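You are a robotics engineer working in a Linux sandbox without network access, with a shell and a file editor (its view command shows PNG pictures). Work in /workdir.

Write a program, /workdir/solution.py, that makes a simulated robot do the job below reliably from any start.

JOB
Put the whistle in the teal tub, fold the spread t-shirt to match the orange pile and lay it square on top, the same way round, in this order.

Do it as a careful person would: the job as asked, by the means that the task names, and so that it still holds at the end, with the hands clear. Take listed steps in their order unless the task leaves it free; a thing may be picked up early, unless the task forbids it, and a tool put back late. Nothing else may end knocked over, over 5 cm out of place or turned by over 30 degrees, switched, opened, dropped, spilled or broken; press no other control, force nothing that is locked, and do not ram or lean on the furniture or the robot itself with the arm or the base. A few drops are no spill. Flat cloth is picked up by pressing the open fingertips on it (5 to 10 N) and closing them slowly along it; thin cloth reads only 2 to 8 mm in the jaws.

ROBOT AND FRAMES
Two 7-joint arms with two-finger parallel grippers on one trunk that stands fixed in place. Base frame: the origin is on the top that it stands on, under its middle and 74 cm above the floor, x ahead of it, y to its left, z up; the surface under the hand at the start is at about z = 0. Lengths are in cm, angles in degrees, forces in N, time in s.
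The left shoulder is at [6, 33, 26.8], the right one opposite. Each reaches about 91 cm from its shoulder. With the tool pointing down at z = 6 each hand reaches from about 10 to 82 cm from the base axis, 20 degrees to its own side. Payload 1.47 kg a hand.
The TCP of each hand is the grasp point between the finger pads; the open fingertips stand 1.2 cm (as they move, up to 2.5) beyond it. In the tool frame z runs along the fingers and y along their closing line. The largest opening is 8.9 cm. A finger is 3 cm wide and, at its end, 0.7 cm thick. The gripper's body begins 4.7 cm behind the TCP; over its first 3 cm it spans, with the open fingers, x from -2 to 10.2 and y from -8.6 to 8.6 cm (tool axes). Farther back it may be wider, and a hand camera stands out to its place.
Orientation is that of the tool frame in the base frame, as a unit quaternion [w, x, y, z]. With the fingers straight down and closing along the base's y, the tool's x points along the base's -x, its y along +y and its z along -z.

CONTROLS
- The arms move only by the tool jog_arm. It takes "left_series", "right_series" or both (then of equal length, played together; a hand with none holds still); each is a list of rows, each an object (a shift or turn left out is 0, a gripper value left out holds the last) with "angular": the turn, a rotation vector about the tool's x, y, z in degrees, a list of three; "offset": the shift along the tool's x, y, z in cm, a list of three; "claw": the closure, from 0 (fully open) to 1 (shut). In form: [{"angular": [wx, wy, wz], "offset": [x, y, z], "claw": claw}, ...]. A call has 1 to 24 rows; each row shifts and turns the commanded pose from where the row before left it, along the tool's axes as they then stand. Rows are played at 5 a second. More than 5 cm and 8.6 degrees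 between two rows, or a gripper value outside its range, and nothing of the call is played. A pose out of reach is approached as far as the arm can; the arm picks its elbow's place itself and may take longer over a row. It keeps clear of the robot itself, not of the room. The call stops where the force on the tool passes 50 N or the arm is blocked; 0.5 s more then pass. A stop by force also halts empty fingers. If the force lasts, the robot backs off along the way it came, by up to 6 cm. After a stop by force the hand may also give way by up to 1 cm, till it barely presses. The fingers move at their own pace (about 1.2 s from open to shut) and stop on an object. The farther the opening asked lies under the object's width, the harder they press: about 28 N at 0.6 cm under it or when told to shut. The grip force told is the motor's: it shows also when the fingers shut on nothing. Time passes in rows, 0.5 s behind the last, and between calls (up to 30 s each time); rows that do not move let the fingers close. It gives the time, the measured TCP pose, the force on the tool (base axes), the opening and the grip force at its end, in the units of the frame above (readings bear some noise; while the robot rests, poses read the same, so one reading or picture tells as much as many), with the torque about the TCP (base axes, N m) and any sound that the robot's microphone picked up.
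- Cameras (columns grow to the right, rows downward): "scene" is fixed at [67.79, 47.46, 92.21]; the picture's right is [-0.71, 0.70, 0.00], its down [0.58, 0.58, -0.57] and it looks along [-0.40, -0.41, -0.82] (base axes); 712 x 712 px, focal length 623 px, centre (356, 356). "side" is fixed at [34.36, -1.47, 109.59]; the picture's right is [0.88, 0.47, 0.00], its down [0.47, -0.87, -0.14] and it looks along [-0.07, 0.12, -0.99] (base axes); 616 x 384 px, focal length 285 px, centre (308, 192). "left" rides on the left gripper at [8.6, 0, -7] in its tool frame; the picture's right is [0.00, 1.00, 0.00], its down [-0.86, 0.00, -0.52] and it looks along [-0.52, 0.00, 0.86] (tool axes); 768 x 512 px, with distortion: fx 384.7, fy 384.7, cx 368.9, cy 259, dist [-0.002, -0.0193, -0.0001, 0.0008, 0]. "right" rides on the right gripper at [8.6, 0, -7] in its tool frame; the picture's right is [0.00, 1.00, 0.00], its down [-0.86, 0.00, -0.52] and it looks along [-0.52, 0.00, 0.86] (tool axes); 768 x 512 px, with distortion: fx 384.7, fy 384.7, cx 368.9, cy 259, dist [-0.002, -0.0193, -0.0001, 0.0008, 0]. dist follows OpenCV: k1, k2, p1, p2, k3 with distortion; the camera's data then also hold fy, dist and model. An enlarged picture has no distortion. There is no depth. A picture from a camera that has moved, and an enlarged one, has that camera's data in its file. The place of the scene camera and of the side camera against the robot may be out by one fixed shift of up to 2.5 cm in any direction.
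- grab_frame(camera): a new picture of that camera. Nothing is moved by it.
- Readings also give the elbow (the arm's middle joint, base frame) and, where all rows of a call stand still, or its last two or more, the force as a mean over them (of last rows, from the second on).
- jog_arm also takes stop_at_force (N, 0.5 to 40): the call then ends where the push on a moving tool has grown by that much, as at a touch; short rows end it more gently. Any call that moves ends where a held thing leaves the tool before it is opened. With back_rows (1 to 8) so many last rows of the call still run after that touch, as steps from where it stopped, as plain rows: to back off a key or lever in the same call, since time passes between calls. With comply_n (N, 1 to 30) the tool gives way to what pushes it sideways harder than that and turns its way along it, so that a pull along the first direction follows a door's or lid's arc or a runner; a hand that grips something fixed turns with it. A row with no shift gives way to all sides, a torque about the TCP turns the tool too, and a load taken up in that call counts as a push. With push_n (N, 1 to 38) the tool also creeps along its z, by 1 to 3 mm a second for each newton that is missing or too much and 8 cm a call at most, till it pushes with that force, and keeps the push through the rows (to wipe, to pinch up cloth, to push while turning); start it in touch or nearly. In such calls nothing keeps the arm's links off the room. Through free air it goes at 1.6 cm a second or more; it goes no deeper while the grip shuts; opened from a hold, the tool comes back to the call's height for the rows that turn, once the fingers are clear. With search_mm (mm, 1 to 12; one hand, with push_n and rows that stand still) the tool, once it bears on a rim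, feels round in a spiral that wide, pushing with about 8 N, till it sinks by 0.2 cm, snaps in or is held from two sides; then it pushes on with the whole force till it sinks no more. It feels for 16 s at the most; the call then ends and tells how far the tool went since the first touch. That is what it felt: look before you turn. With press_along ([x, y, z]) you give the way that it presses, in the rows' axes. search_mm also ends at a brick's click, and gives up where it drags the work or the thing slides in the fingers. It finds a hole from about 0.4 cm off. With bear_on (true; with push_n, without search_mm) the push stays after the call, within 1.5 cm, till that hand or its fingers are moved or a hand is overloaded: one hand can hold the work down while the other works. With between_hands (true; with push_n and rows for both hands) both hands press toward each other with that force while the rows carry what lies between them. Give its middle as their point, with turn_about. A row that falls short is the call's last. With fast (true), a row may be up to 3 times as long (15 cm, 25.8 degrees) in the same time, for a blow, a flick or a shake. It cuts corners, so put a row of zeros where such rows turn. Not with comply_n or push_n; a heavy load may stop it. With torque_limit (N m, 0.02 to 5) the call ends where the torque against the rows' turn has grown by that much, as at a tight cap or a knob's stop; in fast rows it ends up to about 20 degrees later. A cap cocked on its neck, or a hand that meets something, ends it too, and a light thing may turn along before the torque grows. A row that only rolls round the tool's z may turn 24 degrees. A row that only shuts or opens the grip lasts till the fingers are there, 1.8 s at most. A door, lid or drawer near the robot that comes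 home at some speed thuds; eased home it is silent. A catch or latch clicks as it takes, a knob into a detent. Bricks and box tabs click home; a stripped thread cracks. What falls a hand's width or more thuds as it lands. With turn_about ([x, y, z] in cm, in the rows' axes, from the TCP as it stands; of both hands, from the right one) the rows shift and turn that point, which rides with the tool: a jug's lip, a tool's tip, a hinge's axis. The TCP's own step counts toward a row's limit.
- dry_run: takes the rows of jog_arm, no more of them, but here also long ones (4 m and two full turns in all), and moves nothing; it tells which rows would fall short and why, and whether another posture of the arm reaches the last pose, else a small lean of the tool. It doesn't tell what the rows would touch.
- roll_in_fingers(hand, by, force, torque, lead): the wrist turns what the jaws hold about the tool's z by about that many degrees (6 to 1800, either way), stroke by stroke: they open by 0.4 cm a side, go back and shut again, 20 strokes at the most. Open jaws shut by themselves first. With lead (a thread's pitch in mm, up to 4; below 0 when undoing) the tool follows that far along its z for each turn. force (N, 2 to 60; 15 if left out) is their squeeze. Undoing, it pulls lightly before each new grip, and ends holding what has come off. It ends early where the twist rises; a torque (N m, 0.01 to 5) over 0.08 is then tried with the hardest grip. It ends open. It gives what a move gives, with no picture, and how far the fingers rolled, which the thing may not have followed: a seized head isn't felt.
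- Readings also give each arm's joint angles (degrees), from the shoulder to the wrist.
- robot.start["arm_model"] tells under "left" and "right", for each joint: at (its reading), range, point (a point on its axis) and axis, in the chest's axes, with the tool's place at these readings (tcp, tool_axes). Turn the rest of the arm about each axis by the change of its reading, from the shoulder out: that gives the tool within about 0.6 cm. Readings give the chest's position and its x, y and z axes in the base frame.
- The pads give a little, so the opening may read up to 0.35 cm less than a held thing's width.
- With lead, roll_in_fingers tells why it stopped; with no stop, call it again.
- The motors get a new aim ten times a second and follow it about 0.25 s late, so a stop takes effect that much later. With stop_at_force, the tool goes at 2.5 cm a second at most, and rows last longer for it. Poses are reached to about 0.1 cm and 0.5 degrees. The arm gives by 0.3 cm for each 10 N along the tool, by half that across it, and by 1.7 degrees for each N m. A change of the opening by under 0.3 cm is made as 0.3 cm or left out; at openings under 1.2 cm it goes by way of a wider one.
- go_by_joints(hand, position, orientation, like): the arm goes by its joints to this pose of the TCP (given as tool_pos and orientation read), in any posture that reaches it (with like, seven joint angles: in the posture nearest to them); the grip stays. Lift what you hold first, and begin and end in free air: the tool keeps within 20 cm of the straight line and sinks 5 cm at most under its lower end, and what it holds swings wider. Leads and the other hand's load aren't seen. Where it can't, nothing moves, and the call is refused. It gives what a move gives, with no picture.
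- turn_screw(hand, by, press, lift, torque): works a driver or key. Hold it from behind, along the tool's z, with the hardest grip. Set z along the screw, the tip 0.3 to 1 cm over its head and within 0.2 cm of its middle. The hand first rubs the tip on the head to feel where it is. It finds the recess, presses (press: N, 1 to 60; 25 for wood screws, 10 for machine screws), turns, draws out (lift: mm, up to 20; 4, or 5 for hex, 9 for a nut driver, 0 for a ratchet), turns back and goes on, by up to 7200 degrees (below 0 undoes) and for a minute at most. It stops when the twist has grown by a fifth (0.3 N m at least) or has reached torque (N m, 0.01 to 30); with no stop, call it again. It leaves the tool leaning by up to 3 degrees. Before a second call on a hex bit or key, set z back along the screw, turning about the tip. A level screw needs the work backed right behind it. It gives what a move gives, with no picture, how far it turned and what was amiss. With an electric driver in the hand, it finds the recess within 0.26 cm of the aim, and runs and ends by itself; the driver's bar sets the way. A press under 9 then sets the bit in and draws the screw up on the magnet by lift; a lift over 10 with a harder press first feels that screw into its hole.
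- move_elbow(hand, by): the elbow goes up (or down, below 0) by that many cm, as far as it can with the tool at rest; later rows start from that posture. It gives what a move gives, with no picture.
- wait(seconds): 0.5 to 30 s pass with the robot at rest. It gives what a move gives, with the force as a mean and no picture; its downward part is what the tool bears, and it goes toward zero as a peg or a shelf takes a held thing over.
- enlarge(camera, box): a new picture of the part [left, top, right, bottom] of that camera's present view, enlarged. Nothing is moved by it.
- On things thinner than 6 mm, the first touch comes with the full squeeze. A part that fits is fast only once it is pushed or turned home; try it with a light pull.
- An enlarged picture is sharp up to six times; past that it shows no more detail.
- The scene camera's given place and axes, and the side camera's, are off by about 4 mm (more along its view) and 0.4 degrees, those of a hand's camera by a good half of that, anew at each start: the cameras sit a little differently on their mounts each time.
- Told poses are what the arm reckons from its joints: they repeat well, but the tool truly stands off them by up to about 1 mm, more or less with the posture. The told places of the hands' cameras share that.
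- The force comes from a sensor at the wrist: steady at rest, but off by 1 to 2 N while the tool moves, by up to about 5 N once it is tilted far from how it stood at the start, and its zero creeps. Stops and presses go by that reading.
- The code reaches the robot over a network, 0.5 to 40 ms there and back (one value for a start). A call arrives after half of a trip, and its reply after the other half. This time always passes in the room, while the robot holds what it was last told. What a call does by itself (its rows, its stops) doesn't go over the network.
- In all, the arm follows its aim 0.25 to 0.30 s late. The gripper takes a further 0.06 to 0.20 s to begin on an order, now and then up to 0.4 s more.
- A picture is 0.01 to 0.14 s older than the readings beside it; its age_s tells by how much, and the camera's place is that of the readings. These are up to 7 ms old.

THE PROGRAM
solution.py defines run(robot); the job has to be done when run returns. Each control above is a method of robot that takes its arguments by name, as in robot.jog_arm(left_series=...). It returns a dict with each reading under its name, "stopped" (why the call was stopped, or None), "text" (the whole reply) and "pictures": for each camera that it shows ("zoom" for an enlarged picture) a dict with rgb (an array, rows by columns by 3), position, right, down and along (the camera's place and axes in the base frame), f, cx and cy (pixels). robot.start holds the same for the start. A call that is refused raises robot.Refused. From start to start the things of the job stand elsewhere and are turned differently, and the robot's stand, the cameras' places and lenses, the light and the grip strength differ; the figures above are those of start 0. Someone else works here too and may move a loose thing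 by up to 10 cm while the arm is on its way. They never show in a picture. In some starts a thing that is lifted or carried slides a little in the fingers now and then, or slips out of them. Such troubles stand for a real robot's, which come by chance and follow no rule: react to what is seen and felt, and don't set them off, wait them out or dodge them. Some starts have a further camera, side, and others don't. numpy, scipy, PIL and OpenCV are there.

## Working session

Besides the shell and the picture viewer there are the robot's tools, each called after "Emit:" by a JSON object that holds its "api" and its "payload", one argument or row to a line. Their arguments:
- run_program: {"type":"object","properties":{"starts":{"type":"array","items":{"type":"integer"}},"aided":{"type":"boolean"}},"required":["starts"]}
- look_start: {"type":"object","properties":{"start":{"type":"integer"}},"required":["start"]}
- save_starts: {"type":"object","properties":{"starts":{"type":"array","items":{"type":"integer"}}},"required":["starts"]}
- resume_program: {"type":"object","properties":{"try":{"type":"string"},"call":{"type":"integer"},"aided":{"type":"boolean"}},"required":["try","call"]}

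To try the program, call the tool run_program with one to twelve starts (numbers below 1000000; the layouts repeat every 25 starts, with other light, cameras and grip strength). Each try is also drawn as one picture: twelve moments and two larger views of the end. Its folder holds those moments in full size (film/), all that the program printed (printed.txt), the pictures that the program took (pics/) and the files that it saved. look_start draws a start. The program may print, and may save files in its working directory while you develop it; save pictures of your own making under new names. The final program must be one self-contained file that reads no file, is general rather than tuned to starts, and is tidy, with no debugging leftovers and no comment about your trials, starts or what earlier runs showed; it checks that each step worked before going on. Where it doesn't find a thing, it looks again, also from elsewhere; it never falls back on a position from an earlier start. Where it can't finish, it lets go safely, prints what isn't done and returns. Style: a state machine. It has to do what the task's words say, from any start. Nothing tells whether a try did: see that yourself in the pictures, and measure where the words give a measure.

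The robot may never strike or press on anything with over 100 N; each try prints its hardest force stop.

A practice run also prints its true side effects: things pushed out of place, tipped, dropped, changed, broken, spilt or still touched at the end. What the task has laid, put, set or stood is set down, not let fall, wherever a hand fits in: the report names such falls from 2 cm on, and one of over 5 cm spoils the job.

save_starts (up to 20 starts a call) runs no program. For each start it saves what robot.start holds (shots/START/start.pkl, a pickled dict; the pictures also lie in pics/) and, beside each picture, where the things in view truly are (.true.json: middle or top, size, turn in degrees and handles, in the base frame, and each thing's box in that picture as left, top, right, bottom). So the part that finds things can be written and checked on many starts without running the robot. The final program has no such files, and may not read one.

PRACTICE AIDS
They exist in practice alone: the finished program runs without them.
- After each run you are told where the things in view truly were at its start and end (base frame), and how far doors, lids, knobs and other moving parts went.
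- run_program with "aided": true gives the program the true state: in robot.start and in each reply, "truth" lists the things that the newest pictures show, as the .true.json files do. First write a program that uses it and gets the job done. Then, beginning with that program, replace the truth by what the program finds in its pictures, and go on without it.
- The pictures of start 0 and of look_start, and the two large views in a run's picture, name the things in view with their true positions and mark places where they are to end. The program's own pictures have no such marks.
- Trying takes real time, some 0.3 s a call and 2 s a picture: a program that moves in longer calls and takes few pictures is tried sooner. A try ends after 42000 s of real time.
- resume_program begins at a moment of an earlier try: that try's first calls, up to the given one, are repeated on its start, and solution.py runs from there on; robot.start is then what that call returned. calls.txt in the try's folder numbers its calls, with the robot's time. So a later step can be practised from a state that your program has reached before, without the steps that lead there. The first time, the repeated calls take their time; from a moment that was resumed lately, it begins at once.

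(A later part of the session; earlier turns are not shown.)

```bash
cd /workdir; cat src/a_motion.py; cat exp/thin.py
```

```text
"""Puts the whistle in the teal tub, then folds the spread t-shirt and lays it on the pile.

Everything is found with the hands' cameras. Both hands pinch a long fold line and lift it, so that the
side and its sleeve swing under the body. With both sides under, they pinch the strip across its middle;
it hangs doubled, is laid on the pile and is drawn square by the outer hand, the one on the pile's side.
Lengths are in cm, angles in degrees, forces in N.
"""
import math
import pickle, time  #dbg
from collections import namedtuple
from contextlib import suppress
from enum import Enum, auto
from itertools import product

import cv2
import numpy as np
from scipy import ndimage
from scipy.spatial.transform import Rotation

HANDS = ("left", "right")
OTHER = {"left": "right", "right": "left"}
SIDE = {"left": 1.0, "right": -1.0}
UP = np.array([0.0, 0.0, 1.0])
LEVEL = np.array([1.0, 1.0, 0.0])

FULL_OPENING = 8.88
TIP = 2.5
FINGER_HALF = 1.5
WRIST_BACK, WRIST_ASIDE = 24.7, 7.6
ARM_FOLDED, ARM_STRETCHED = 16.5, 63.9
CAMERA = np.array([8.6, 0.0, -7.0])
HAND_CORNERS = np.array([[11.2, 2.2, -5.0], [11.2, -2.2, -5.0], [-6.5, 2.5, -7.7], [-6.5, -2.5, -7.7],
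                         [0.0, 5.5, -4.7], [0.0, -5.5, -4.7]])


class Trouble(Exception):
    """A step cannot be finished."""


class NotSeen(Trouble):
    """A picture does not show what it should; another one may."""


# ---------------------------------------------------------------- geometry

def vec(x, y, z=0.0):
    return np.array([x, y, z], float)


def unit(v):
    return np.asarray(v, float) / np.linalg.norm(v)


def apart(a, b):
    """The level distance between points."""
    return np.linalg.norm((np.asarray(a) - b) * LEVEL, axis=-1)


def heading(degrees):
    return vec(math.cos(math.radians(degrees)), math.sin(math.radians(degrees)))


def bearing(v):
    return math.degrees(math.atan2(v[1], v[0]))


def wrap(degrees):
    return (degrees + 180.0) % 360.0 - 180.0


def turn(axis, degrees):
    return Rotation.from_rotvec(unit(axis) * math.radians(degrees)).as_matrix()


def upright(camera_side):
    """Fingers straight down, the hand camera on the given side, the jaws closing across it."""
    x = unit(camera_side)
    return np.column_stack([x, np.cross(-UP, x), -UP])


def leaning(axes, toward, degrees):
    """The same hand with its fingers swung by some degrees toward a level direction."""
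    return turn(np.cross(toward, UP), degrees) @ axes


def alike(axes, other):
    """Whether two hands are turned within about 22 degrees of each other."""
    return np.trace(axes.T @ other) > 2.85


def at_tips(point, axes):
    """The tool pose that has the lowest part of the fingertips at a point."""
    sine = -axes[2, 0]
    aside = FINGER_HALF * float(np.clip(sine * math.sqrt(2), -1, 1))
    lift = (FINGER_HALF - abs(aside)) * abs(sine)
    return point + lift * UP - TIP * axes[:, 2] - aside * axes[:, 0], axes


def shifted(pose, by):
    return pose[0] + by, pose[1]


def backed(pose, distance):
    return shifted(pose, -distance * pose[1][:, 2])


def hovering(pose, height=11.0):
    """The pose drawn back along its fingers till it is so much higher."""
    return backed(pose, height / -pose[1][2, 2])


def reach_of_tips(opening):
    """How far the fingertips stand beyond the TCP; they swing on an arc."""
    return math.sqrt(5.5 ** 2 - (opening / 2 - 0.85) ** 2) - 2.95


def claw_for(opening):
    return float(np.clip(1.0 - opening / FULL_OPENING, 0.0, 1.0))


class Frame:
    """A level frame; on a garment u runs from the collar to the hem and v across."""

    def __init__(self, origin, degrees):
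        self.origin = vec(origin[0], origin[1])
        self.degrees = degrees
        self.u, self.v = heading(degrees), heading(degrees + 90)

    def point(self, u, v, z=0.0):
        return self.origin + np.multiply.outer(u, self.u) + np.multiply.outer(v, self.v) + z * UP

    def local(self, points):
        d = np.asarray(points, float) - self.origin
        return d @ self.u, d @ self.v

    def along(self, u, offset, slope):
        """The frame on the line v = offset + slope * u, with its origin at u."""
        return Frame(self.point(u, offset + slope * u), self.degrees + math.degrees(math.atan(slope)))


WORLD = Frame((0, 0), 0)


# ---------------------------------------------------------------- motion

class Arms:
    def __init__(self, robot):
        self.robot = robot
        self.state = robot.start
        height = robot.start["chest position"][2]
        self.shoulder = {h: vec(*robot.start["arm_model"][h]["point"][0][:2], height) for h in HANDS}
        self.n = 0; self.t0 = time.time()  #dbg

    def call(self, name, **arguments):
        self.n += 1  #dbg
        reply = getattr(self.robot, name)(**arguments)
        if "left_tool_pos" in reply:
            self.state = reply
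        return reply

    def pose(self, hand):
        w, x, y, z = self.state[hand + "_orientation"]
        return np.array(self.state[hand + "_tool_pos"], float), Rotation.from_quat([x, y, z, w]).as_matrix()

    def opening(self, hand):
        return self.state[hand + "_gripper_width"]

    def force(self, hand):
        return np.array(self.state.get(hand + "_mean force", self.state[hand + "_force"]), float)

    def outward(self, hand, point):
        return unit((point - self.shoulder[hand]) * LEVEL)

    def in_reach(self, hand, pose):
        """Whether the arm spans the way to a pose, neither stretched nor folded to its end."""
        p, axes = pose
        to_wrist = p - WRIST_BACK * axes[:, 2] - self.shoulder[hand]
        along = to_wrist @ axes[:, 2]
        span = math.hypot(along, np.linalg.norm(to_wrist - along * axes[:, 2]) - WRIST_ASIDE)
        return ARM_FOLDED <= span <= ARM_STRETCHED

    def wrist_roll(self, hand, pose):
        """How far the wrist has to roll from its middle position, where the camera points outward."""
        return abs(wrap(bearing(np.cross(pose[1][:, 1] * LEVEL, -UP)) - bearing(self.outward(hand, pose[0]))))

    def passes_other_arm(self, hand, pose):
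        """Whether the arm, stretched out to a pose, stays clear of the other arm's foot."""
        wrist = backed(pose, WRIST_BACK)[0]
        links = np.vstack([np.linspace(self.shoulder[hand], wrist, 40), np.linspace(wrist, pose[0], 20)])
        return apart(links, self.shoulder[OTHER[hand]]).min() > 13.0

    def rows(self, paths, step, claw=None):
        """Rows that lead each hand through its poses, all hands in step."""
        now = {h: self.pose(h) for h in paths}
        series = {h: [] for h in paths}
        for goals in zip(*paths.values()):
            legs = {h: (p - now[h][0], Rotation.from_matrix(now[h][1].T @ axes).as_rotvec())
                    for h, (p, axes) in zip(paths, goals)}
            count = max(math.ceil(max(np.linalg.norm(shift) / step, math.degrees(np.linalg.norm(spin)) / 8.0, 1))
                        for shift, spin in legs.values())
            for h, (shift, spin) in legs.items():
                p, axes = now[h]
                for _ in range(count):
                    row = {"offset": (axes.T @ shift / count).tolist(), "angular": np.degrees(spin / count).tolist()}
                    if claw is not None:
                        row["claw"] = claw
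                    series[h].append(row)
                    axes = axes @ Rotation.from_rotvec(spin / count).as_matrix()
                now[h] = (p + shift, axes)
        return series

    def play(self, series, **options):
        for first in range(0, len(next(iter(series.values()))), 24):
            part = {h + "_series": rows[first:first + 24] for h, rows in series.items()}
            reply = self.call("jog_arm", **part, **options)
            if reply["stopped"] or "out of reach" in reply["text"]:
                note("!!", reply["stopped"], [l for l in reply["text"].split("\n") if "out of reach" in l])  #dbg
                return

    def move(self, paths, step=4.8, opening=None, within=0.7, **options):
        """Follows the paths; tells whether every hand has arrived."""
        self.play(self.rows(paths, step, None if opening is None else claw_for(opening)), **options)
        miss = max(np.linalg.norm(self.pose(h)[0] - path[-1][0]) for h, path in paths.items())
        if miss > 0.7: note("!! miss", miss)  #dbg
        return miss < within

    def move_together(self, stations, **options):
        return self.move({h: [station[h] for station in stations] for h in stations[0]}, **options)

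    def could_move(self, hand, *path):
        reply = self.call("dry_run", **{hand + "_series": self.rows({hand: path}, 50.0)[hand][:24]})
        if "every row is in reach" not in reply["text"]: note("!! dry", reply["text"])  #dbg
        return "every row is in reach" in reply["text"]

    def jaws(self, hands, opening):
        self.play({h: [{"claw": claw_for(opening)}] for h in hands})

    def posture(self, hand, pose):
        """Joint angles near the arm's plain, elbow-up posture for a pose."""
        p, axes = pose
        azimuth = -SIDE[hand] * bearing(p - 20 * axes[:, 2] - self.shoulder[hand])
        camera = -SIDE[hand] * bearing(np.cross(axes[:, 1] * LEVEL, -UP))
        return [azimuth, 0.0, 0.0, 110.0, 0.0, 70.0, float(np.clip(wrap(azimuth - camera), -170, 170))]

    def travel(self, hand, pose):
        """Goes through free air to a pose; tells whether the hand has arrived."""
        p, axes = pose
        now = self.pose(hand)
        if np.linalg.norm(now[0] - p) < 0.3 and np.trace(now[1].T @ axes) > 2.999:
            return True
        x, y, z, w = Rotation.from_matrix(axes).as_quat()
        try:
            self.call("go_by_joints", hand=hand, position=p.tolist(), orientation=[w, x, y, z],
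                      like=self.posture(hand, pose))
        except self.robot.Refused:
            note("!! why", str(__import__("sys").exc_info()[1])[:400])  #dbg
            note("!! refused", hand, p.round(1), axes[:, 0].round(2), axes[:, 2].round(2))  #dbg
            return False
        if self.state["stopped"]: note("!! travel", self.state["stopped"])  #dbg
        return np.linalg.norm(self.pose(hand)[0] - p) < 1.0

    def get_to(self, hand, pose):
        """Travels to a pose; if the joints find no way there, by a stop high in front of the robot."""
        if self.travel(hand, pose):
            return True
        self.move({hand: [(vec(45, SIDE[hand] * 12, 35), self.pose(hand)[1])]})
        return self.travel(hand, pose)

    def travel_all(self, poses):
        """Brings each hand to its pose; one that is barred tries again after the other."""
        waiting = [h for h in poses if not self.travel(h, poses[h])]
        return all([self.get_to(h, poses[h]) for h in waiting])

    def rise(self, hands, height):
        """Draws low hands back along their fingers and up to a height."""
        paths = {}
        for h in hands:
            if self.pose(h)[0][2] < height - 1:
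                p, axes = backed(self.pose(h), 2.5)
                paths[h] = [(p + UP, axes), (vec(p[0], p[1], max(height, p[2] + 1)) - 4 * axes[:, 2] * LEVEL, axes)]
        if paths:
            self.move(paths)

    def press(self, poses, opening, force):
        """Sets the open fingertips down and lowers them till each hand bears on what lies below."""
        if not self.move({h: [shifted(pose, 1.5 * UP)] for h, pose in poses.items()}, opening=opening):
            return False
        free = {h: self.force(h)[2] for h in poses}
        self.move({h: [pose] for h, pose in poses.items()})
        for _ in range(10):
            felt = {h: self.force(h)[2] - free[h] for h in poses}
            note("     press", {h: (round(felt[h], 1), round(float(self.pose(h)[0][2]), 2)) for h in poses})  #dbg
            if all(abs(f - force) < 1.5 for f in felt.values()):
                return True
            sink = {h: 0.3 if f < 1.5 else float(np.clip((force - f) * 0.045, -0.4, 0.25)) for h, f in felt.items()}
            self.play({h: [{"offset": (self.pose(h)[1].T @ (-sink[h] * UP)).tolist()}] for h in poses})
        return all(2.0 < f < 14.0 for f in felt.values())

    def pinch(self, poses, opening, drift=np.zeros(3), force=7.5, count=4):
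        """Presses the fingertips on the cloth and shuts them along it; tells whether each hand holds cloth."""
        if not self.press(poses, opening, force):
            return False
        widths = np.linspace(opening, 0.0, count + 1)
        series = {}
        for h in poses:
            axes = self.pose(h)[1]
            series[h] = []
            for before, after in zip(widths, widths[1:]):
                shift = drift / count + (reach_of_tips(before) - reach_of_tips(after)) * axes[:, 2]
                series[h].append({"offset": (axes.T @ shift + 0.001).tolist(), "claw": claw_for(after)})
            series[h].append({"offset": [0.0, 0.0, 0.0]})
        self.play(series)
        return self.hold_cloth(poses)

    def hold_cloth(self, hands):
        return all(self.opening(h) > 0.12 for h in hands)

    def look(self, hand):
        return View(self.call("grab_frame", camera=hand)["pictures"][hand], self.opening(hand))
_restore=restore
INSETS={h:STRIP_INSET for h in HANDS}
def _station(self, frame, u, z, tilt=PINCH_TILT, stretch=0.3):
    across=self.across(frame); middle=frame.point(u,0,z); half={h:(self.strip_half-INSETS[h]+stretch/2)*across for h in HANDS}
    inner=turn(UP,-SIDE[self.outer]*tilt.inner_turn)@leaning(upright(across),across,tilt.inner_lean)
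    outer=leaning(upright(across),-across,tilt.outer_lean)
    return {self.outer:at_tips(middle+half[self.outer],outer),self.inner:at_tips(middle-half[self.inner],inner)}
Job.strip_station=_station
def restore(job,state):
    _restore(job,state); g=job.arms; tips={}
    for h in HANDS:
        p,a=g.pose(h); tips[h]=p-at_tips(np.zeros(3),a)[0]
    job.strip_half=apart(*tips.values())/2+STRIP_INSET
    across=unit((tips[job.outer]-tips[job.inner])*LEVEL); deg=bearing(across)-90
    if job.outer=="right": deg=bearing(across)-90
    mid=(tips["left"]+tips["right"])/2; line=Frame(mid,deg)
    job.frame=Frame(mid-job.doubled_length()*heading(deg+PINCH_SLANT),deg+PINCH_SLANT)
    note("strip_half",job.strip_half,"tips",tips["left"],tips["right"],deg); log(g,"as pinched")
    for h in HANDS:
        for d,opening,force in TRY:
            if g.opening(h)>THIN: break
            INSETS[h]=STRIP_INSET-d
            g.jaws([h],opening); shots(g,"open",(h,))
            g.pinch({h:job.strip_station(line,0,0.4,stretch=0)[h]},opening,force=force)
            log(g,f"again {d} {opening} {force}",[h])
    return State.LIFT_STRIP
```

```bash
cd /workdir
grep -h "strip pinch" runs/0*/log.txt runs/0*/*/log.txt 2>/dev/null | head -5; ls runs | tail -20; ls runs/043_start859; tail -30 runs/043_start859/calls.txt; cat src/z_dbg.py
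```

```text
[54] strip pinch t=76.0 real=956 l [36.2,6.3,3.0] F[0.0,0.1,6.3] w0.72 J[32,10,9,143,-3,26,135] | r [36.3,-7.8,3.3] F[0.0,-0.8,5.9] w0.67 J[72,12,-45,150,93,42,-145]
[64] strip pinch t=100.3 real=1423 l [34.1,7.4,3.3] F[0.3,-0.3,4.8] w0.63 J[84,10,-53,153,98,40,-146] | r [34.2,-6.8,2.9] F[-1.3,0.1,6.6] w0.79 J[32,8,11,147,-3,25,135]
[54] strip pinch t=80.8 real=1185 l [36.4,6.8,3.0] F[0.4,-0.1,6.0] w0.68 J[35,10,5,144,-2,26,132] | r [36.0,-7.8,3.2] F[-1.9,0.0,8.6] w0.65 J[77,12,-49,150,95,43,-145]
[54] strip pinch t=83.3 real=1031 l [36.3,6.8,2.9] F[0.5,-0.4,5.2] w0.71 J[34,10,7,144,-3,26,133] | r [36.2,-7.2,3.2] F[-0.7,-0.8,5.9] w0.61 J[75,13,-46,149,94,42,-145]
[54] strip pinch t=79.8 real=979 l [36.0,8.3,2.9] F[-1.6,0.6,7.0] w0.73 J[29,8,10,146,-4,26,133] | r [36.1,-6.7,3.2] F[-0.2,0.3,4.4] w0.59 J[72,12,-42,149,94,41,-144]
042_start2022
042_start2023
042_start2024
042_start2027
042_start2037
042_start2047
042_start2049
043_start853
043_start854
043_start855
043_start856
043_start858
043_start859
043_start861
043_start862
043_start871
043_start897
043_start899
043_start916
044_start897
calls.txt
film
film.png
pics
printed.txt
solution.py
88 121.0 s go_by_joints
89 123.0 s jog_arm
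90 123.1 s grab_frame
91 123.1 s grab_frame
92 126.0 s go_by_joints
93 129.0 s go_by_joints
94 130.6 s jog_arm
95 130.6 s grab_frame
96 131.8 s jog_arm
97 132.6 s jog_arm
98 133.4 s jog_arm
99 134.2 s jog_arm
100 134.9 s jog_arm
101 138.3 s jog_arm
102 141.3 s jog_arm
103 145.5 s jog_arm
104 145.5 s grab_frame
105 150.2 s jog_arm
106 151.4 s jog_arm
107 151.4 s dry_run
108 153.0 s jog_arm
109 154.8 s jog_arm
110 155.9 s jog_arm
111 155.9 s dry_run
112 157.3 s jog_arm
113 160.2 s go_by_joints
114 163.7 s go_by_joints
115 163.7 s grab_frame
116 164.8 s jog_arm
117 164.8 s grab_frame


def note(*a):
    with open("log.txt", "a") as f:
        print(*[round(float(x), 2) if isinstance(x, (float, np.floating)) else x.round(2).tolist() if isinstance(x, np.ndarray) else x for x in a], file=f)
def truth(r, name):
    t = r.get("truth") or []
    if isinstance(t, dict): t = t.get("things")
    return [x for x in t if x["name"] == name and "centre" in x]
def layout_of(point):
    W={0:(51.2,-26.1),1:(28.8,-39.4),2:(22.9,-32.4),3:(49.8,-34.1),4:(41.5,-20.2),5:(47.3,-29.2),6:(40.4,-38.8),7:(39.6,-29.3),8:(33,-37.2),9:(31.8,-31.1),10:(41.6,-30.4),11:(39,-24.7),12:(19.2,-30.1),13:(36.5,-38.6),14:(30.9,-31.8),15:(55.1,-31.3),16:(37.8,27.3),17:(43.6,-24.4),18:(32.4,-18.5),19:(48.3,-39.6),20:(37.7,-31.5),21:(47.5,-23.7),22:(21.5,-28.8),23:(26.8,-28.4),24:(11.9,-18.5)}
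    return min(W, key=lambda k: math.dist(W[k], point[:2]))
def log(g, tag, hands=HANDS):
    r = g.state
    note(f"[{g.n}] {tag} t={r['t']} real={time.time()-g.t0:.0f}", " | ".join(f"{h[0]} {np.round(r[h+'_tool_pos'],1).tolist()} F{r[h+'_force']} w{r[h+'_gripper_width']} J{[round(a) for a in r[h+'_joint angles']]}".replace(", ", ",") for h in hands))
def shots(g, tag, cams=("scene",)):
    for c in cams:
        r = g.call("grab_frame", camera=c); p = r["pictures"][c]
        cv2.imwrite(f"s_{g.n:03d}_{tag}_{c}.jpg", p["rgb"][:, :, ::-1])
        pickle.dump({k: v for k, v in p.items() if k != "rgb"}, open(f"s_{g.n:03d}_{tag}_{c}.pkl", "wb"))
        t = truth(r, "orange t-shirt")
        if t and c == cams[0]: note("   truth", tag, str({k: t[0][k] for k in ("own_corners", "neck", "top_z")}).replace(", ", ","))
def save_plan(plan, name, mask=None):
    im = np.zeros(plan.seen.shape + (3,), np.float32)
    for c, s in plan.samples[::-1]: im[s] = c[s]
    im = im.astype(np.uint8)[:, :, ::-1].copy()
    if mask is not None: im[mask & ~ndimage.binary_erosion(mask)] = (255, 0, 0)
    cv2.imwrite(name, im)
def setup(robot):
    if KEYED:
        p=robot.start["pictures"]["left"]["position"]; k=min(KEYED,key=lambda k:math.dist(k,p)); note("variant",round(math.dist(k,p),2),KEYED[k]); globals().update(KEYED[k])
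def final_shots(job, stack):
    g=job.arms; P=job.pile; h=job.outer
    pickle.dump(dict(origin=P.frame.origin,deg=P.frame.degrees,length=P.length,width=P.width,top=P.top,stack=stack.height),open("pile.pkl","wb"))
    if not LOOKS: return
    g.jaws([h],0); shots(g,"top",(h,))
    across=P.frame.v*math.copysign(1,SIDE[h]*P.frame.v[1])
    for tag,d,dist,z in (("a",across,27,17),("b",-across,27,17)):
        c=P.middle+5*UP; cam=P.middle-d*dist+z*UP
        pitch=math.degrees(math.atan2(dist,z-5))
        A=leaning(upright(-d),d,pitch-31+12)
        if g.travel(h,(cam-A@CAMERA,A)): shots(g,tag,(h,))
def flat(o):
    if isinstance(o,(Frame,Pile,Shirt,Box,Grip)): return {"__c":type(o).__name__,**{k:flat(v) for k,v in o.__dict__.items()}}
    return o
def unflat(o):
    if isinstance(o,dict) and "__c" in o:
        x=object.__new__(globals()[o["__c"]]); x.__dict__.update({k:unflat(v) for k,v in o.items() if k!="__c"}); return x
    return o
def keep(job,state):
    if VAR and job.whistle is not None:
        L=layout_of(job.whistle.barrel); v=VAR.get(L,{}); note("layout",L,v); globals().update(v); globals()["VAR"]={}
    if state.name in("MEASURE_SHIRT","PINCH_STRIP","CARRY_STRIP","LAY_ON_PILE","CHECK_STACK"):
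        d={k:flat(getattr(job,k)) for k in("released_in_tub","whistle_in_tub","tub_places","grip","outer","inner","pile","tub","shirt","frame","strip_half","folded","laying")}
        pickle.dump((state.name,d,job.arms.shoulder),open(f"job_{job.arms.n:03d}_{state.name}.pkl","wb"))
def restore(job,state):
    if not RESUME: return state
    import base64
    name,d,sh=pickle.loads(base64.b64decode(RESUME)); job.__dict__.update({k:unflat(v) for k,v in d.items()}); job.arms.shoulder=sh
    return State[RESUME_AT or name]
def zoom(g,hand,point):
    v=g.look(hand); c,r=v.pixels(np.array(point,float)); c=float(np.clip(c,100,668)); r=float(np.clip(r,70,440))
    z=g.call("enlarge",camera=hand,box=[int(c-96),int(r-64),int(c+96),int(r+64)])["pictures"]["zoom"]
    cv2.imwrite(f"z_{g.n:03d}.jpg",z["rgb"][:,:,::-1])
ROOM={}
```

```bash
cd /workdir; sed -n 330,432p src/c_job.py; cat runs/044*/log.txt | head -40
```

```text
                room = min(tub.length - np.ptp(u), tub.width - np.ptp(v)) / 2 - TUB_WALL
                pose = (tub.frame.point(-(u.max() + u.min()) / 2, -(v.max() + v.min()) / 2, z), axes)
                corners = pose[0] + HAND_CORNERS @ axes.T
                clear = corners[:, 2].min() > 5.5 and apart(corners, arms.shoulder[self.outer]).min() > 9
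                if clear and self.grip.tilt(axes) < MOST_TILT and arms.in_reach(self.outer, pose):
                    cost = 0.005 * lean + 0.015 * self.grip.tilt(axes) + 0.002 * arms.wrist_roll(self.outer, pose)
                    cost += sum(alike(axes, failed) for failed in self.grip.failed_turns)
                    options.append((cost - min(room, 1.0), pose))
                    ROOM[id(pose)] = (round(room, 2), lean, degrees, round(self.grip.tilt(axes)))  #dbg
        return [pose for _, pose in sorted(options, key=lambda option: option[0])]

    def put_in_tub(self):
        arms, hand = self.arms, self.outer
        for pose in self.poses_in_tub()[:10]:
            arrived = arms.travel(hand, hovering(pose, 13))
            if not self.holds_whistle(hand):
                return State.CHECK_TUB if apart(arms.pose(hand)[0], self.tub.middle) < 12 else State.FIND_WHISTLE
            if arrived and arms.could_move(hand, pose):
                break
        else:
            return State.PASS_WHISTLE
        view, expected, (p, axes) = arms.look(hand), self.tub, arms.pose(hand)
        view.hide(p + self.grip.points @ axes.T)
        self.tub = measure_tub(view, expected.middle) or locate_tub([view]) or expected
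        note("tub", self.tub.middle, self.tub.frame.degrees, self.tub.length, self.tub.width)  #dbg
        near = [pose for pose in self.poses_in_tub() if alike(pose[1], axes)]
        if apart(self.tub.middle, expected.middle) > 2.5 or not near:
            return State.PUT_IN_TUB
        if not self.set_whistle_down(hand, near[0]):
            self.grip.failed_turns.append(near[0][1])
            return State.PUT_IN_TUB
        self.released_in_tub = True
        return State.CHECK_TUB

    def check_tub(self):
        for rise in (0, 10):
            self.arms.move({self.outer: [backed(self.arms.pose(self.outer), rise + 2)]})
            view = self.arms.look(self.outer)
            tub = measure_tub(view, self.tub.middle)
            if tub: note("black in tub", black_area_in(view, tub))  #dbg
            self.whistle_in_tub = bool(tub) and black_area_in(view, tub) > 1.5
            if self.whistle_in_tub:
                self.tub = tub
                return State.MEASURE_SHIRT
        return State.FIND_WHISTLE

    # ---- the shirt

    def fold_line(self):
        """How far from the shirt's middle line its sides are folded."""
        return self.pile.width / 2 - FOLD_INSET

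    def fold_ends(self):
        """Where along a fold line the hands pinch, the nearer place first."""
        ends = (self.shirt.shoulder(self.fold_line()) + END_INSET, self.shirt.length - END_INSET)
        return ends if self.frame.u[0] > 0 else ends[::-1]

    def measure_shirt(self):
        return self.from_each_spot(self.measure_folds if self.folded else self.measure_spread)

    def measure_spread(self, views):
        self.look_at_cloth(views)
        self.shirt = Shirt(self.table, self.cloth)
        self.frame = self.shirt.frame
        note("shirt", self.frame.origin, self.frame.degrees, self.shirt.length, self.shirt.half_body, self.shirt.half_span)  #dbg
        if self.frame.u @ self.pile.frame.u < 0.5:
            raise NotSeen("the t-shirt lies turned too far from the pile")
        if len(self.tub_places) < 2 and self.cloth_at_tub() is not None:
            return State.FREE_TUB
        too_near = self.frame.point(self.fold_ends()[0], 0)[0] < NEAREST_PINCH
        return State.SLIDE_SHIRT if too_near else State.FOLD_SIDE

    def measure_folds(self, views):
        """Finds the shirt's middle line again and checks that the folded edges lie where they should."""
        self.look_at_cloth(views)
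        points, frame = self.table.points[self.cloth], self.frame
        for _ in range(2):
            outline = Outline(points, frame)
            hem = outline.bottom()
            top = hem - self.shirt.length
            if len(self.folded) == 1:
                side = self.folded[0]
                line = line_fit(*outline.side(-side, hem - 25, hem - 2)) + [side * self.shirt.half_body, 0]
            else:
                line = outline.middle_line(top + 6, hem - 2)
            frame = frame.along(top, *line)
        outline = Outline(points, frame)
        edges = [outline.half_width(side, 6, self.shirt.length - 2) for side in self.folded]
        note("folded", frame.origin, frame.degrees, "top", outline.top(), [outline.side(s, 4, self.shirt.length - 1)[1][::12].round(1).tolist() for s in self.folded])  #dbg
        if max(abs(edge - self.fold_line()) for edge in edges) > 3:
            raise NotSeen("a side of the t-shirt has not folded under")
        self.frame, self.strip_half = frame, np.mean(edges)
        return State.FOLD_SIDE if len(self.folded) == 1 else State.PINCH_STRIP

    def lies_as_seen(self, hand):
        """Whether the cloth below a hand still lies where it was measured."""
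        colours, seen = self.arms.look(hand).sample(self.table.points)
        below = seen & (apart(self.table.points, self.arms.pose(hand)[0]) < 14)
        bare = below & ~ndimage.binary_dilation(self.cloth, iterations=6) & (orangeness(colours) > 0.15)
        bare &= ~self.pile.covers(self.table.points, 5.0)
        rim = below & ndimage.binary_erosion(self.cloth, iterations=6)
        rim &= ~ndimage.binary_erosion(self.cloth, iterations=14)
        wrong = self.table.area(bare) + self.table.area(rim & (orangeness(colours) < 0.08))
strip_half 9.88 tips [35.38, 4.98, 0.32] [35.58, -4.78, 0.36] 1.21
[0] as pinched t=138.4 real=0 l [35.4,5.0,3.0] F[0.1,0.0,8.3] w0.41 J[14,10,27,147,3,19,129] | r [35.6,-5.5,3.2] F[0.3,-0.8,6.4] w0.59 J[85,19,-56,149,100,54,-148]
     press {'left': (np.float64(0.8), 3.15)}
     press {'left': (np.float64(2.4), 2.95)}
     press {'left': (np.float64(7.0), 2.87)}
     press {'left': (np.float64(9.5), 2.84)}
[8] again 0 4.5 10.0 t=147.7 real=282 l [35.5,4.9,3.0] F[-0.8,0.2,8.3] w0.73 J[14,10,27,147,3,19,129]
[8] LIFT_STRIP t=147.7 real=282 l [35.5,4.9,3.0] F[-0.8,0.2,8.3] w0.73 J[14,10,27,147,3,19,129] | r [35.6,-5.5,3.2] F[0.3,-0.8,6.4] w0.59 J[85,19,-56,149,100,54,-148]
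[9] CARRY_STRIP t=150.4 real=401 l [25.4,4.9,33.4] F[0.4,-0.4,0.0] w0.68 J[19,-41,22,135,26,75,129] | r [26.6,-6.2,33.5] F[1.0,-0.4,0.6] w0.57 J[52,-52,-19,154,34,53,-75]
laying 10.5 (Tilt(inner_lean=48, inner_turn=0, outer_lean=12), Tilt(inner_lean=58, inner_turn=20, outer_lean=9)) [0.89, 0.46, 0.0]
[12] LAY_ON_PILE t=155.3 real=797 l [21.7,57.3,33.8] F[0.4,-0.1,-0.4] w0.68 J[16,-54,-47,122,-26,104,71] | r [22.1,46.4,34.1] F[0.7,-0.4,0.3] w0.57 J[80,40,-4,63,25,32,-30]
[13] laid t=159.9 real=1274 l [46.6,56.0,8.5] F[-0.3,-0.7,1.4] w0.68 J[82,-39,-109,122,-36,55,84] | r [46.3,44.8,8.2] F[0.7,-0.7,1.9] w0.57 J[62,80,9,40,36,4,-48]
[21] CHECK_STACK t=169.2 real=1727 l [56.0,63.4,23.2] F[0.0,-0.1,0.2] w2.16 J[104,-47,-114,74,-29,88,76] | r [43.5,36.7,18.4] F[1.5,-0.7,0.7] w2.16 J[45,48,30,85,42,-10,-63]
stack 3.3 0.56 0.35 0.29 1.46
```

```bash
cd /workdir; python3 - <<'E'
import glob,re
rows=[]
for f in sorted(glob.glob('runs/0*/log.txt')):
    t=open(f).read()
    for m in re.finditer(r'strip pinch t=.*? l (\[.*?\]) F\[(.*?)\] w([\d.]+) .*?\| r (\[.*?\]) F\[(.*?)\] w([\d.]+)',t):
        rows.append((f[5:-8],float(m[3]),m[2].split(',')[2],float(m[6]),m[5].split(',')[2]))
for r in rows:
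    if r[0]>='015': print(r)
E
grep -h -i "again\|deeper\|pinch" runs/016*/log.txt | cut -c1-220 | head -30
```

```text
('015_start500', 0.75, '6.3', 0.6, '7.7')
('015_start501', 0.72, '6.1', 0.47, '7.2')
('015_start503', 0.72, '5.9', 0.64, '7.4')
('015_start505', 0.72, '8.3', 0.69, '5.7')
('015_start507', 0.68, '8.2', 0.65, '6.7')
('015_start508', 0.79, '5.9', 0.68, '8.1')
('015_start510', 0.64, '6.1', 0.44, '6.2')
('015_start513', 0.68, '5.3', 0.65, '7.7')
('015_start515', 0.76, '5.4', 0.68, '7.7')
('015_start516', 0.67, '7.7', 0.71, '5.4')
('015_start520', 0.73, '5.5', 0.73, '8.4')
('015_start522', 0.77, '6.3', 0.65, '9.0')
('016_start501', 0.72, '5.9', 0.47, '10.2')
('020_start501', 0.68, '7.7', 0.76, '8.0')
('020_start505', 0.75, '8.4', 0.72, '5.5')
('020_start510', 0.6, '6.2', 0.64, '7.2')
('020_start520', 0.73, '6.3', 0.64, '9.5')
('020_start611', 0.71, '5.8', 0.76, '6.7')
('020_start612', 0.68, '6.9', 0.59, '6.2')
('020_start614', 0.67, '7.5', 0.67, '9.7')
('020_start618', 0.76, '6.2', 0.68, '5.6')
('020_start619', 0.69, '5.3', 0.69, '8.0')
('020_start624', 0.68, '6.8', 0.56, '6.8')
('021_start501', 0.68, '7.4', 0.65, '4.9')
('021_start505', 0.69, '6.0', 0.69, '8.0')
('021_start510', 0.8, '6.8', 0.64, '5.9')
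('021_start516', 0.67, '7.8', 0.63, '6.0')
('021_start520', 0.73, '6.7', 0.55, '8.5')
('021_start611', 0.8, '9.1', 0.64, '7.8')
('021_start612', 0.71, '5.4', 0.56, '5.6')
('021_start614', 0.76, '7.2', 0.64, '8.6')
('021_start618', 0.68, '6.4', 0.68, '7.1')
('021_start619', 0.69, '6.2', 0.71, '8.8')
('021_start621', 0.73, '6.6', 0.65, '4.8')
('021_start624', 0.71, '8.7', 0.71, '8.5')
[0] PINCH_DEEPER t=113.0 real=0 l [37.8,6.3,3.0] F[0.2,-0.5,6.1] w0.72 J[36,12,4,141,-1,28,133] | r [38.4,-6.9,3.2] F[-0.7,0.0,7.2] w0.47 J[76,18,-50,144,90,49,-143]
[11] strip pinch t=123.4 real=507 l [37.8,6.3,3.0] F[0.3,-0.5,5.9] w0.72 J[36,12,4,141,-1,28,133] | r [38.6,-6.9,3.2] F[1.9,1.0,10.2] w0.47 J[75,18,-49,145,92,48,-144]
```

```bash
cd /workdir; cat tools/meas.py | head -60; python3 tools/meas.py 020; python3 tools/meas.py 021; python3 tools/meas.py 043; ls runs/*09/job_* | head -20
```

```text
"""meas.py RUN... : widths of the laid shirt from the last top picture, in the true pile's frame"""
import sys,glob,json,re
RUNS=sys.argv[1:]; sys.argv=sys.argv[:1]; __name__='t'
exec(open('/workdir/tools/otest.py').read().split("if __name__")[0])
from cam import loadj
def true_pile(L):
    t=[]
    for c in('scene','left','right'):
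        a=json.load(open(f'/workdir/shots/{L}/pics/000_{c}.true.json')); t+=a['things'] if isinstance(a,dict) else a
    P=max([x for x in t if x['name']=='folded orange t-shirt' and 'centre' in x],key=lambda x:x['centre'][2])
    return Frame(P['centre'],P['yaw']-90)
for r in RUNS:
  rows=[]
  for d in sorted(glob.glob(f'/workdir/runs/{r}_*start*')):
    s=int(d.split('start')[1].split('_')[0]); F=true_pile(s%25)
    f=glob.glob(d+'/s_*_top_*.jpg')
    p=loadj(f[0]) if f else load([x for x in sorted(glob.glob(d+'/pics/*.png')) if 'scene' not in x and 'side' not in x][-1])
    if apart(np.array(p['position']),F.origin)>6: print(s,'no top view'); continue
    plan=Plan.around([View(p,0.0 if f else 2.2)],F.origin,20,5.0,0.1); m=plan.nearest(plan.blobs(plan.cloth(),250),F.origin)
    u,v=F.local(plan.points[m]); sg=1 if F.v[1]*F.origin[1]>0 else -1; v=v*sg
    w=lambda a,b:np.ptp(v[(u>a)&(u<b)])
    row=[np.ptp(v),w(-1,1),w(9,10.5),np.ptp(u),-v.min()-10.75,v.max()-10.75,-u.min()-12.2,u.max()-12.2]; rows.append(row)
    L=open(d+'/log.txt').read() if os.path.exists(d+'/log.txt') else ''
    fo=[l for l in L.split('\n') if l.startswith('folded')]; sw=''
    if fo and fo[-1].count('[')>3:
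        a,b=eval(fo[-1][fo[-1].index('[['):]); n=min(len(a),len(b)); sw=(np.abs(a[:n])+np.abs(b[:n]))[[0,n//2,-1]].round(1)
    print(s,'max %.1f mid %.1f fold %.1f len %.1f | in %.1f out %.1f near %.1f far %.1f |'%tuple(row),sw,*re.findall(r' w([\d.]+)',''.join(re.findall('strip pinch.*',L)[-1:])),*re.findall(r'laying ([\d.]+)',L)[-1:],*re.findall(r"'TAG': '(\w+)'",L),'!!'*('!! miss' in L.split('PINCH_STRIP')[-1]))
  print(r,'mean',np.mean(rows,0).round(2),'max',np.max(rows,0).round(1))
501 max 23.0 mid 21.6 fold 20.3 len 25.4 | in -0.8 out 2.3 near 1.2 far -0.1 | [19.8 20.1 20.6] 0.68 0.76 6.0 V2 
505 max 22.1 mid 20.9 fold 19.8 len 25.3 | in 1.0 out -0.4 near 0.8 far 0.1 | [20.6 20.3 21. ] 0.75 0.72 6.0 V4 
510 max 23.2 mid 21.2 fold 20.2 len 25.1 | in -0.2 out 1.9 near 0.7 far -0.0 | [19.9 20.1 20.9] 0.6 0.64 6.0 V3 
520 max 24.3 mid 22.7 fold 19.7 len 25.6 | in 1.1 out 1.6 near 1.1 far 0.2 | [19.6 19.7 20.2] 0.73 0.64 6.0 V5 
602 no top view
604 no top view
611 max 22.2 mid 21.3 fold 19.9 len 25.6 | in -1.0 out 1.7 near 1.0 far 0.2 | [20.2 20.2 20.3] 0.71 0.76 6.0 V3 
612 max 22.9 mid 21.6 fold 20.1 len 25.4 | in 0.5 out 0.8 near 1.4 far -0.4 | [19.7 19.5 20.3] 0.68 0.59 6.0 V1 
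614 max 21.0 mid 20.4 fold 20.4 len 25.0 | in -0.7 out 0.2 near 1.2 far -0.6 | [20.2 20.4 20.9] 0.67 0.67 6.0 V2 
618 max 22.0 mid 21.0 fold 20.1 len 25.7 | in -0.8 out 1.3 near 1.2 far 0.1 | [19.4 20.3 20.9] 0.76 0.68 10.25 V1 
619 max 22.2 mid 21.0 fold 20.2 len 25.3 | in 1.0 out -0.4 near 0.2 far 0.7 | [20.1 20.9 21.7] 0.69 0.69 6.0 V4 
624 max 24.5 mid 22.9 fold 21.4 len 25.3 | in 1.6 out 1.3 near 1.4 far -0.5 | [20.8 20.7 20.7] 0.68 0.56 10.75 V2 
020 mean [22.73 21.47 20.21 25.36  0.17  1.06  1.   -0.04] max [24.5 22.9 21.4 25.7  1.6  2.3  1.4  0.7]
501 max 20.1 mid 19.7 fold 18.7 len 25.9 | in -0.9 out -0.5 near 1.7 far -0.2 | [18.8 19.6 20.6] 0.68 0.65 6.0 W2 
505 max 21.4 mid 18.6 fold 19.8 len 25.5 | in 0.8 out -0.9 near 1.0 far 0.1 | [20.  20.  20.4] 0.69 0.69 6.0 W3 
510 max 20.5 mid 20.1 fold 19.8 len 25.6 | in -0.6 out -0.4 near 0.7 far 0.5 | [19.1 20.1 21.1] 0.8 0.64 6.0 W1 
516 max 22.4 mid 21.7 fold 19.5 len 26.6 | in 1.6 out -0.6 near 2.2 far -0.0 | [19.3 19.9 21.9] 0.67 0.63 16.75 W1 
520 max 22.6 mid 21.0 fold 18.7 len 25.7 | in 1.2 out -0.2 near 1.2 far 0.1 | [19.1 19.5 19.9] 0.73 0.55 6.0 W2 
611 max 21.6 mid 20.5 fold 19.6 len 26.0 | in -0.2 out 0.3 near 1.0 far 0.6 | [19.4 19.6 20.4] 0.8 0.64 6.0 W4 
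612 max 21.2 mid 20.6 fold 18.8 len 25.0 | in -0.6 out 0.3 near 1.1 far -0.4 | [19.4 19.7 19.9] 0.71 0.56 6.0 W1 
614 max 22.6 mid 21.2 fold 19.6 len 25.4 | in 1.8 out -0.7 near 1.0 far -0.0 | [20.1 20.5 20.8] 0.76 0.64 6.0 W4 
618 max 20.8 mid 19.6 fold 18.6 len 25.8 | in -0.9 out 0.1 near 1.1 far 0.3 | [20.2 18.7 18.5] 0.68 0.68 9.5 W2 
619 max 21.6 mid 20.9 fold 19.3 len 24.8 | in 0.3 out -0.2 near 0.0 far 0.4 | [19.5 19.9 19.5] 0.69 0.71 6.0 W3 
621 max 21.3 mid 20.5 fold 19.1 len 25.2 | in 0.4 out -0.6 near 0.2 far 0.6 | [20.  19.8 20.5] 0.73 0.65 7.75 W4 
624 max 20.8 mid 19.9 fold 20.0 len 25.0 | in -0.3 out -0.5 near 0.9 far -0.3 | [19.9 20.4 21.3] 0.71 0.71 9.5 W1 
021 mean [21.41 20.37 19.29 25.52  0.22 -0.31  1.01  0.12] max [22.6 21.7 20.  26.6  1.8  0.3  2.2  0.6]
853 max 21.8 mid 20.8 fold 20.0 len 25.5 | in -0.1 out 0.4 near 1.0 far 0.1 |  
854 max 22.5 mid 21.5 fold 20.0 len 25.3 | in 0.6 out 0.4 near 0.1 far 0.8 |  
855 max 21.5 mid 20.7 fold 19.3 len 25.1 | in -0.5 out 0.6 near 0.6 far 0.2 |  
856 max 22.9 mid 21.8 fold 20.2 len 25.7 | in -0.1 out 1.5 near 0.9 far 0.4 |  
858 max 21.5 mid 20.7 fold 19.9 len 25.1 | in 0.4 out -0.4 near 0.6 far 0.1 |  
859 max 23.9 mid 22.7 fold 20.1 len 25.7 | in 3.0 out -0.6 near 0.2 far 1.0 |  
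861 max 22.1 mid 21.3 fold 19.9 len 24.7 | in 0.4 out 0.1 near 0.7 far -0.4 |  
862 max 21.4 mid 20.5 fold 19.5 len 25.5 | in 0.1 out -0.2 near 0.9 far 0.2 |  
871 max 21.5 mid 20.7 fold 19.4 len 25.0 | in -0.6 out 0.6 near 1.2 far -0.6 |  
897 max 24.4 mid 22.7 fold 19.7 len 25.1 | in -0.2 out 3.1 near 0.8 far -0.1 |  
899 max 22.7 mid 21.6 fold 20.0 len 25.7 | in -0.5 out 1.6 near 0.8 far 0.6 |  
916 max 21.4 mid 20.4 fold 19.1 len 25.0 | in -0.7 out 0.6 near 1.4 far -0.8 |  
043 mean [22.3  21.3  19.76 25.28  0.15  0.64  0.76  0.12] max [24.4 22.7 20.2 25.7  3.   3.1  1.4  1. ]
runs/010_start109/job_030_MEASURE_SHIRT.pkl
runs/010_start109/job_046_MEASURE_SHIRT.pkl
runs/010_start109/job_061_MEASURE_SHIRT.pkl
runs/010_start109/job_066_PINCH_STRIP.pkl
runs/010_start109/job_079_CARRY_STRIP.pkl
runs/010_start109/job_082_LAY_ON_PILE.pkl
runs/010_start109/job_088_CHECK_STACK.pkl
runs/011_start209/job_030_MEASURE_SHIRT.pkl
runs/011_start209/job_053_MEASURE_SHIRT.pkl
runs/011_start209/job_068_MEASURE_SHIRT.pkl
runs/011_start209/job_084_MEASURE_SHIRT.pkl
runs/011_start209/job_089_PINCH_STRIP.pkl
runs/011_start209/job_101_CARRY_STRIP.pkl
runs/011_start209/job_104_LAY_ON_PILE.pkl
runs/011_start209/job_110_CHECK_STACK.pkl
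runs/012_start209/job_000_MEASURE_SHIRT.pkl
runs/013_start309/job_030_MEASURE_SHIRT.pkl
runs/013_start309/job_049_MEASURE_SHIRT.pkl
runs/013_start309/job_069_MEASURE_SHIRT.pkl
runs/013_start309/job_084_MEASURE_SHIRT.pkl
```

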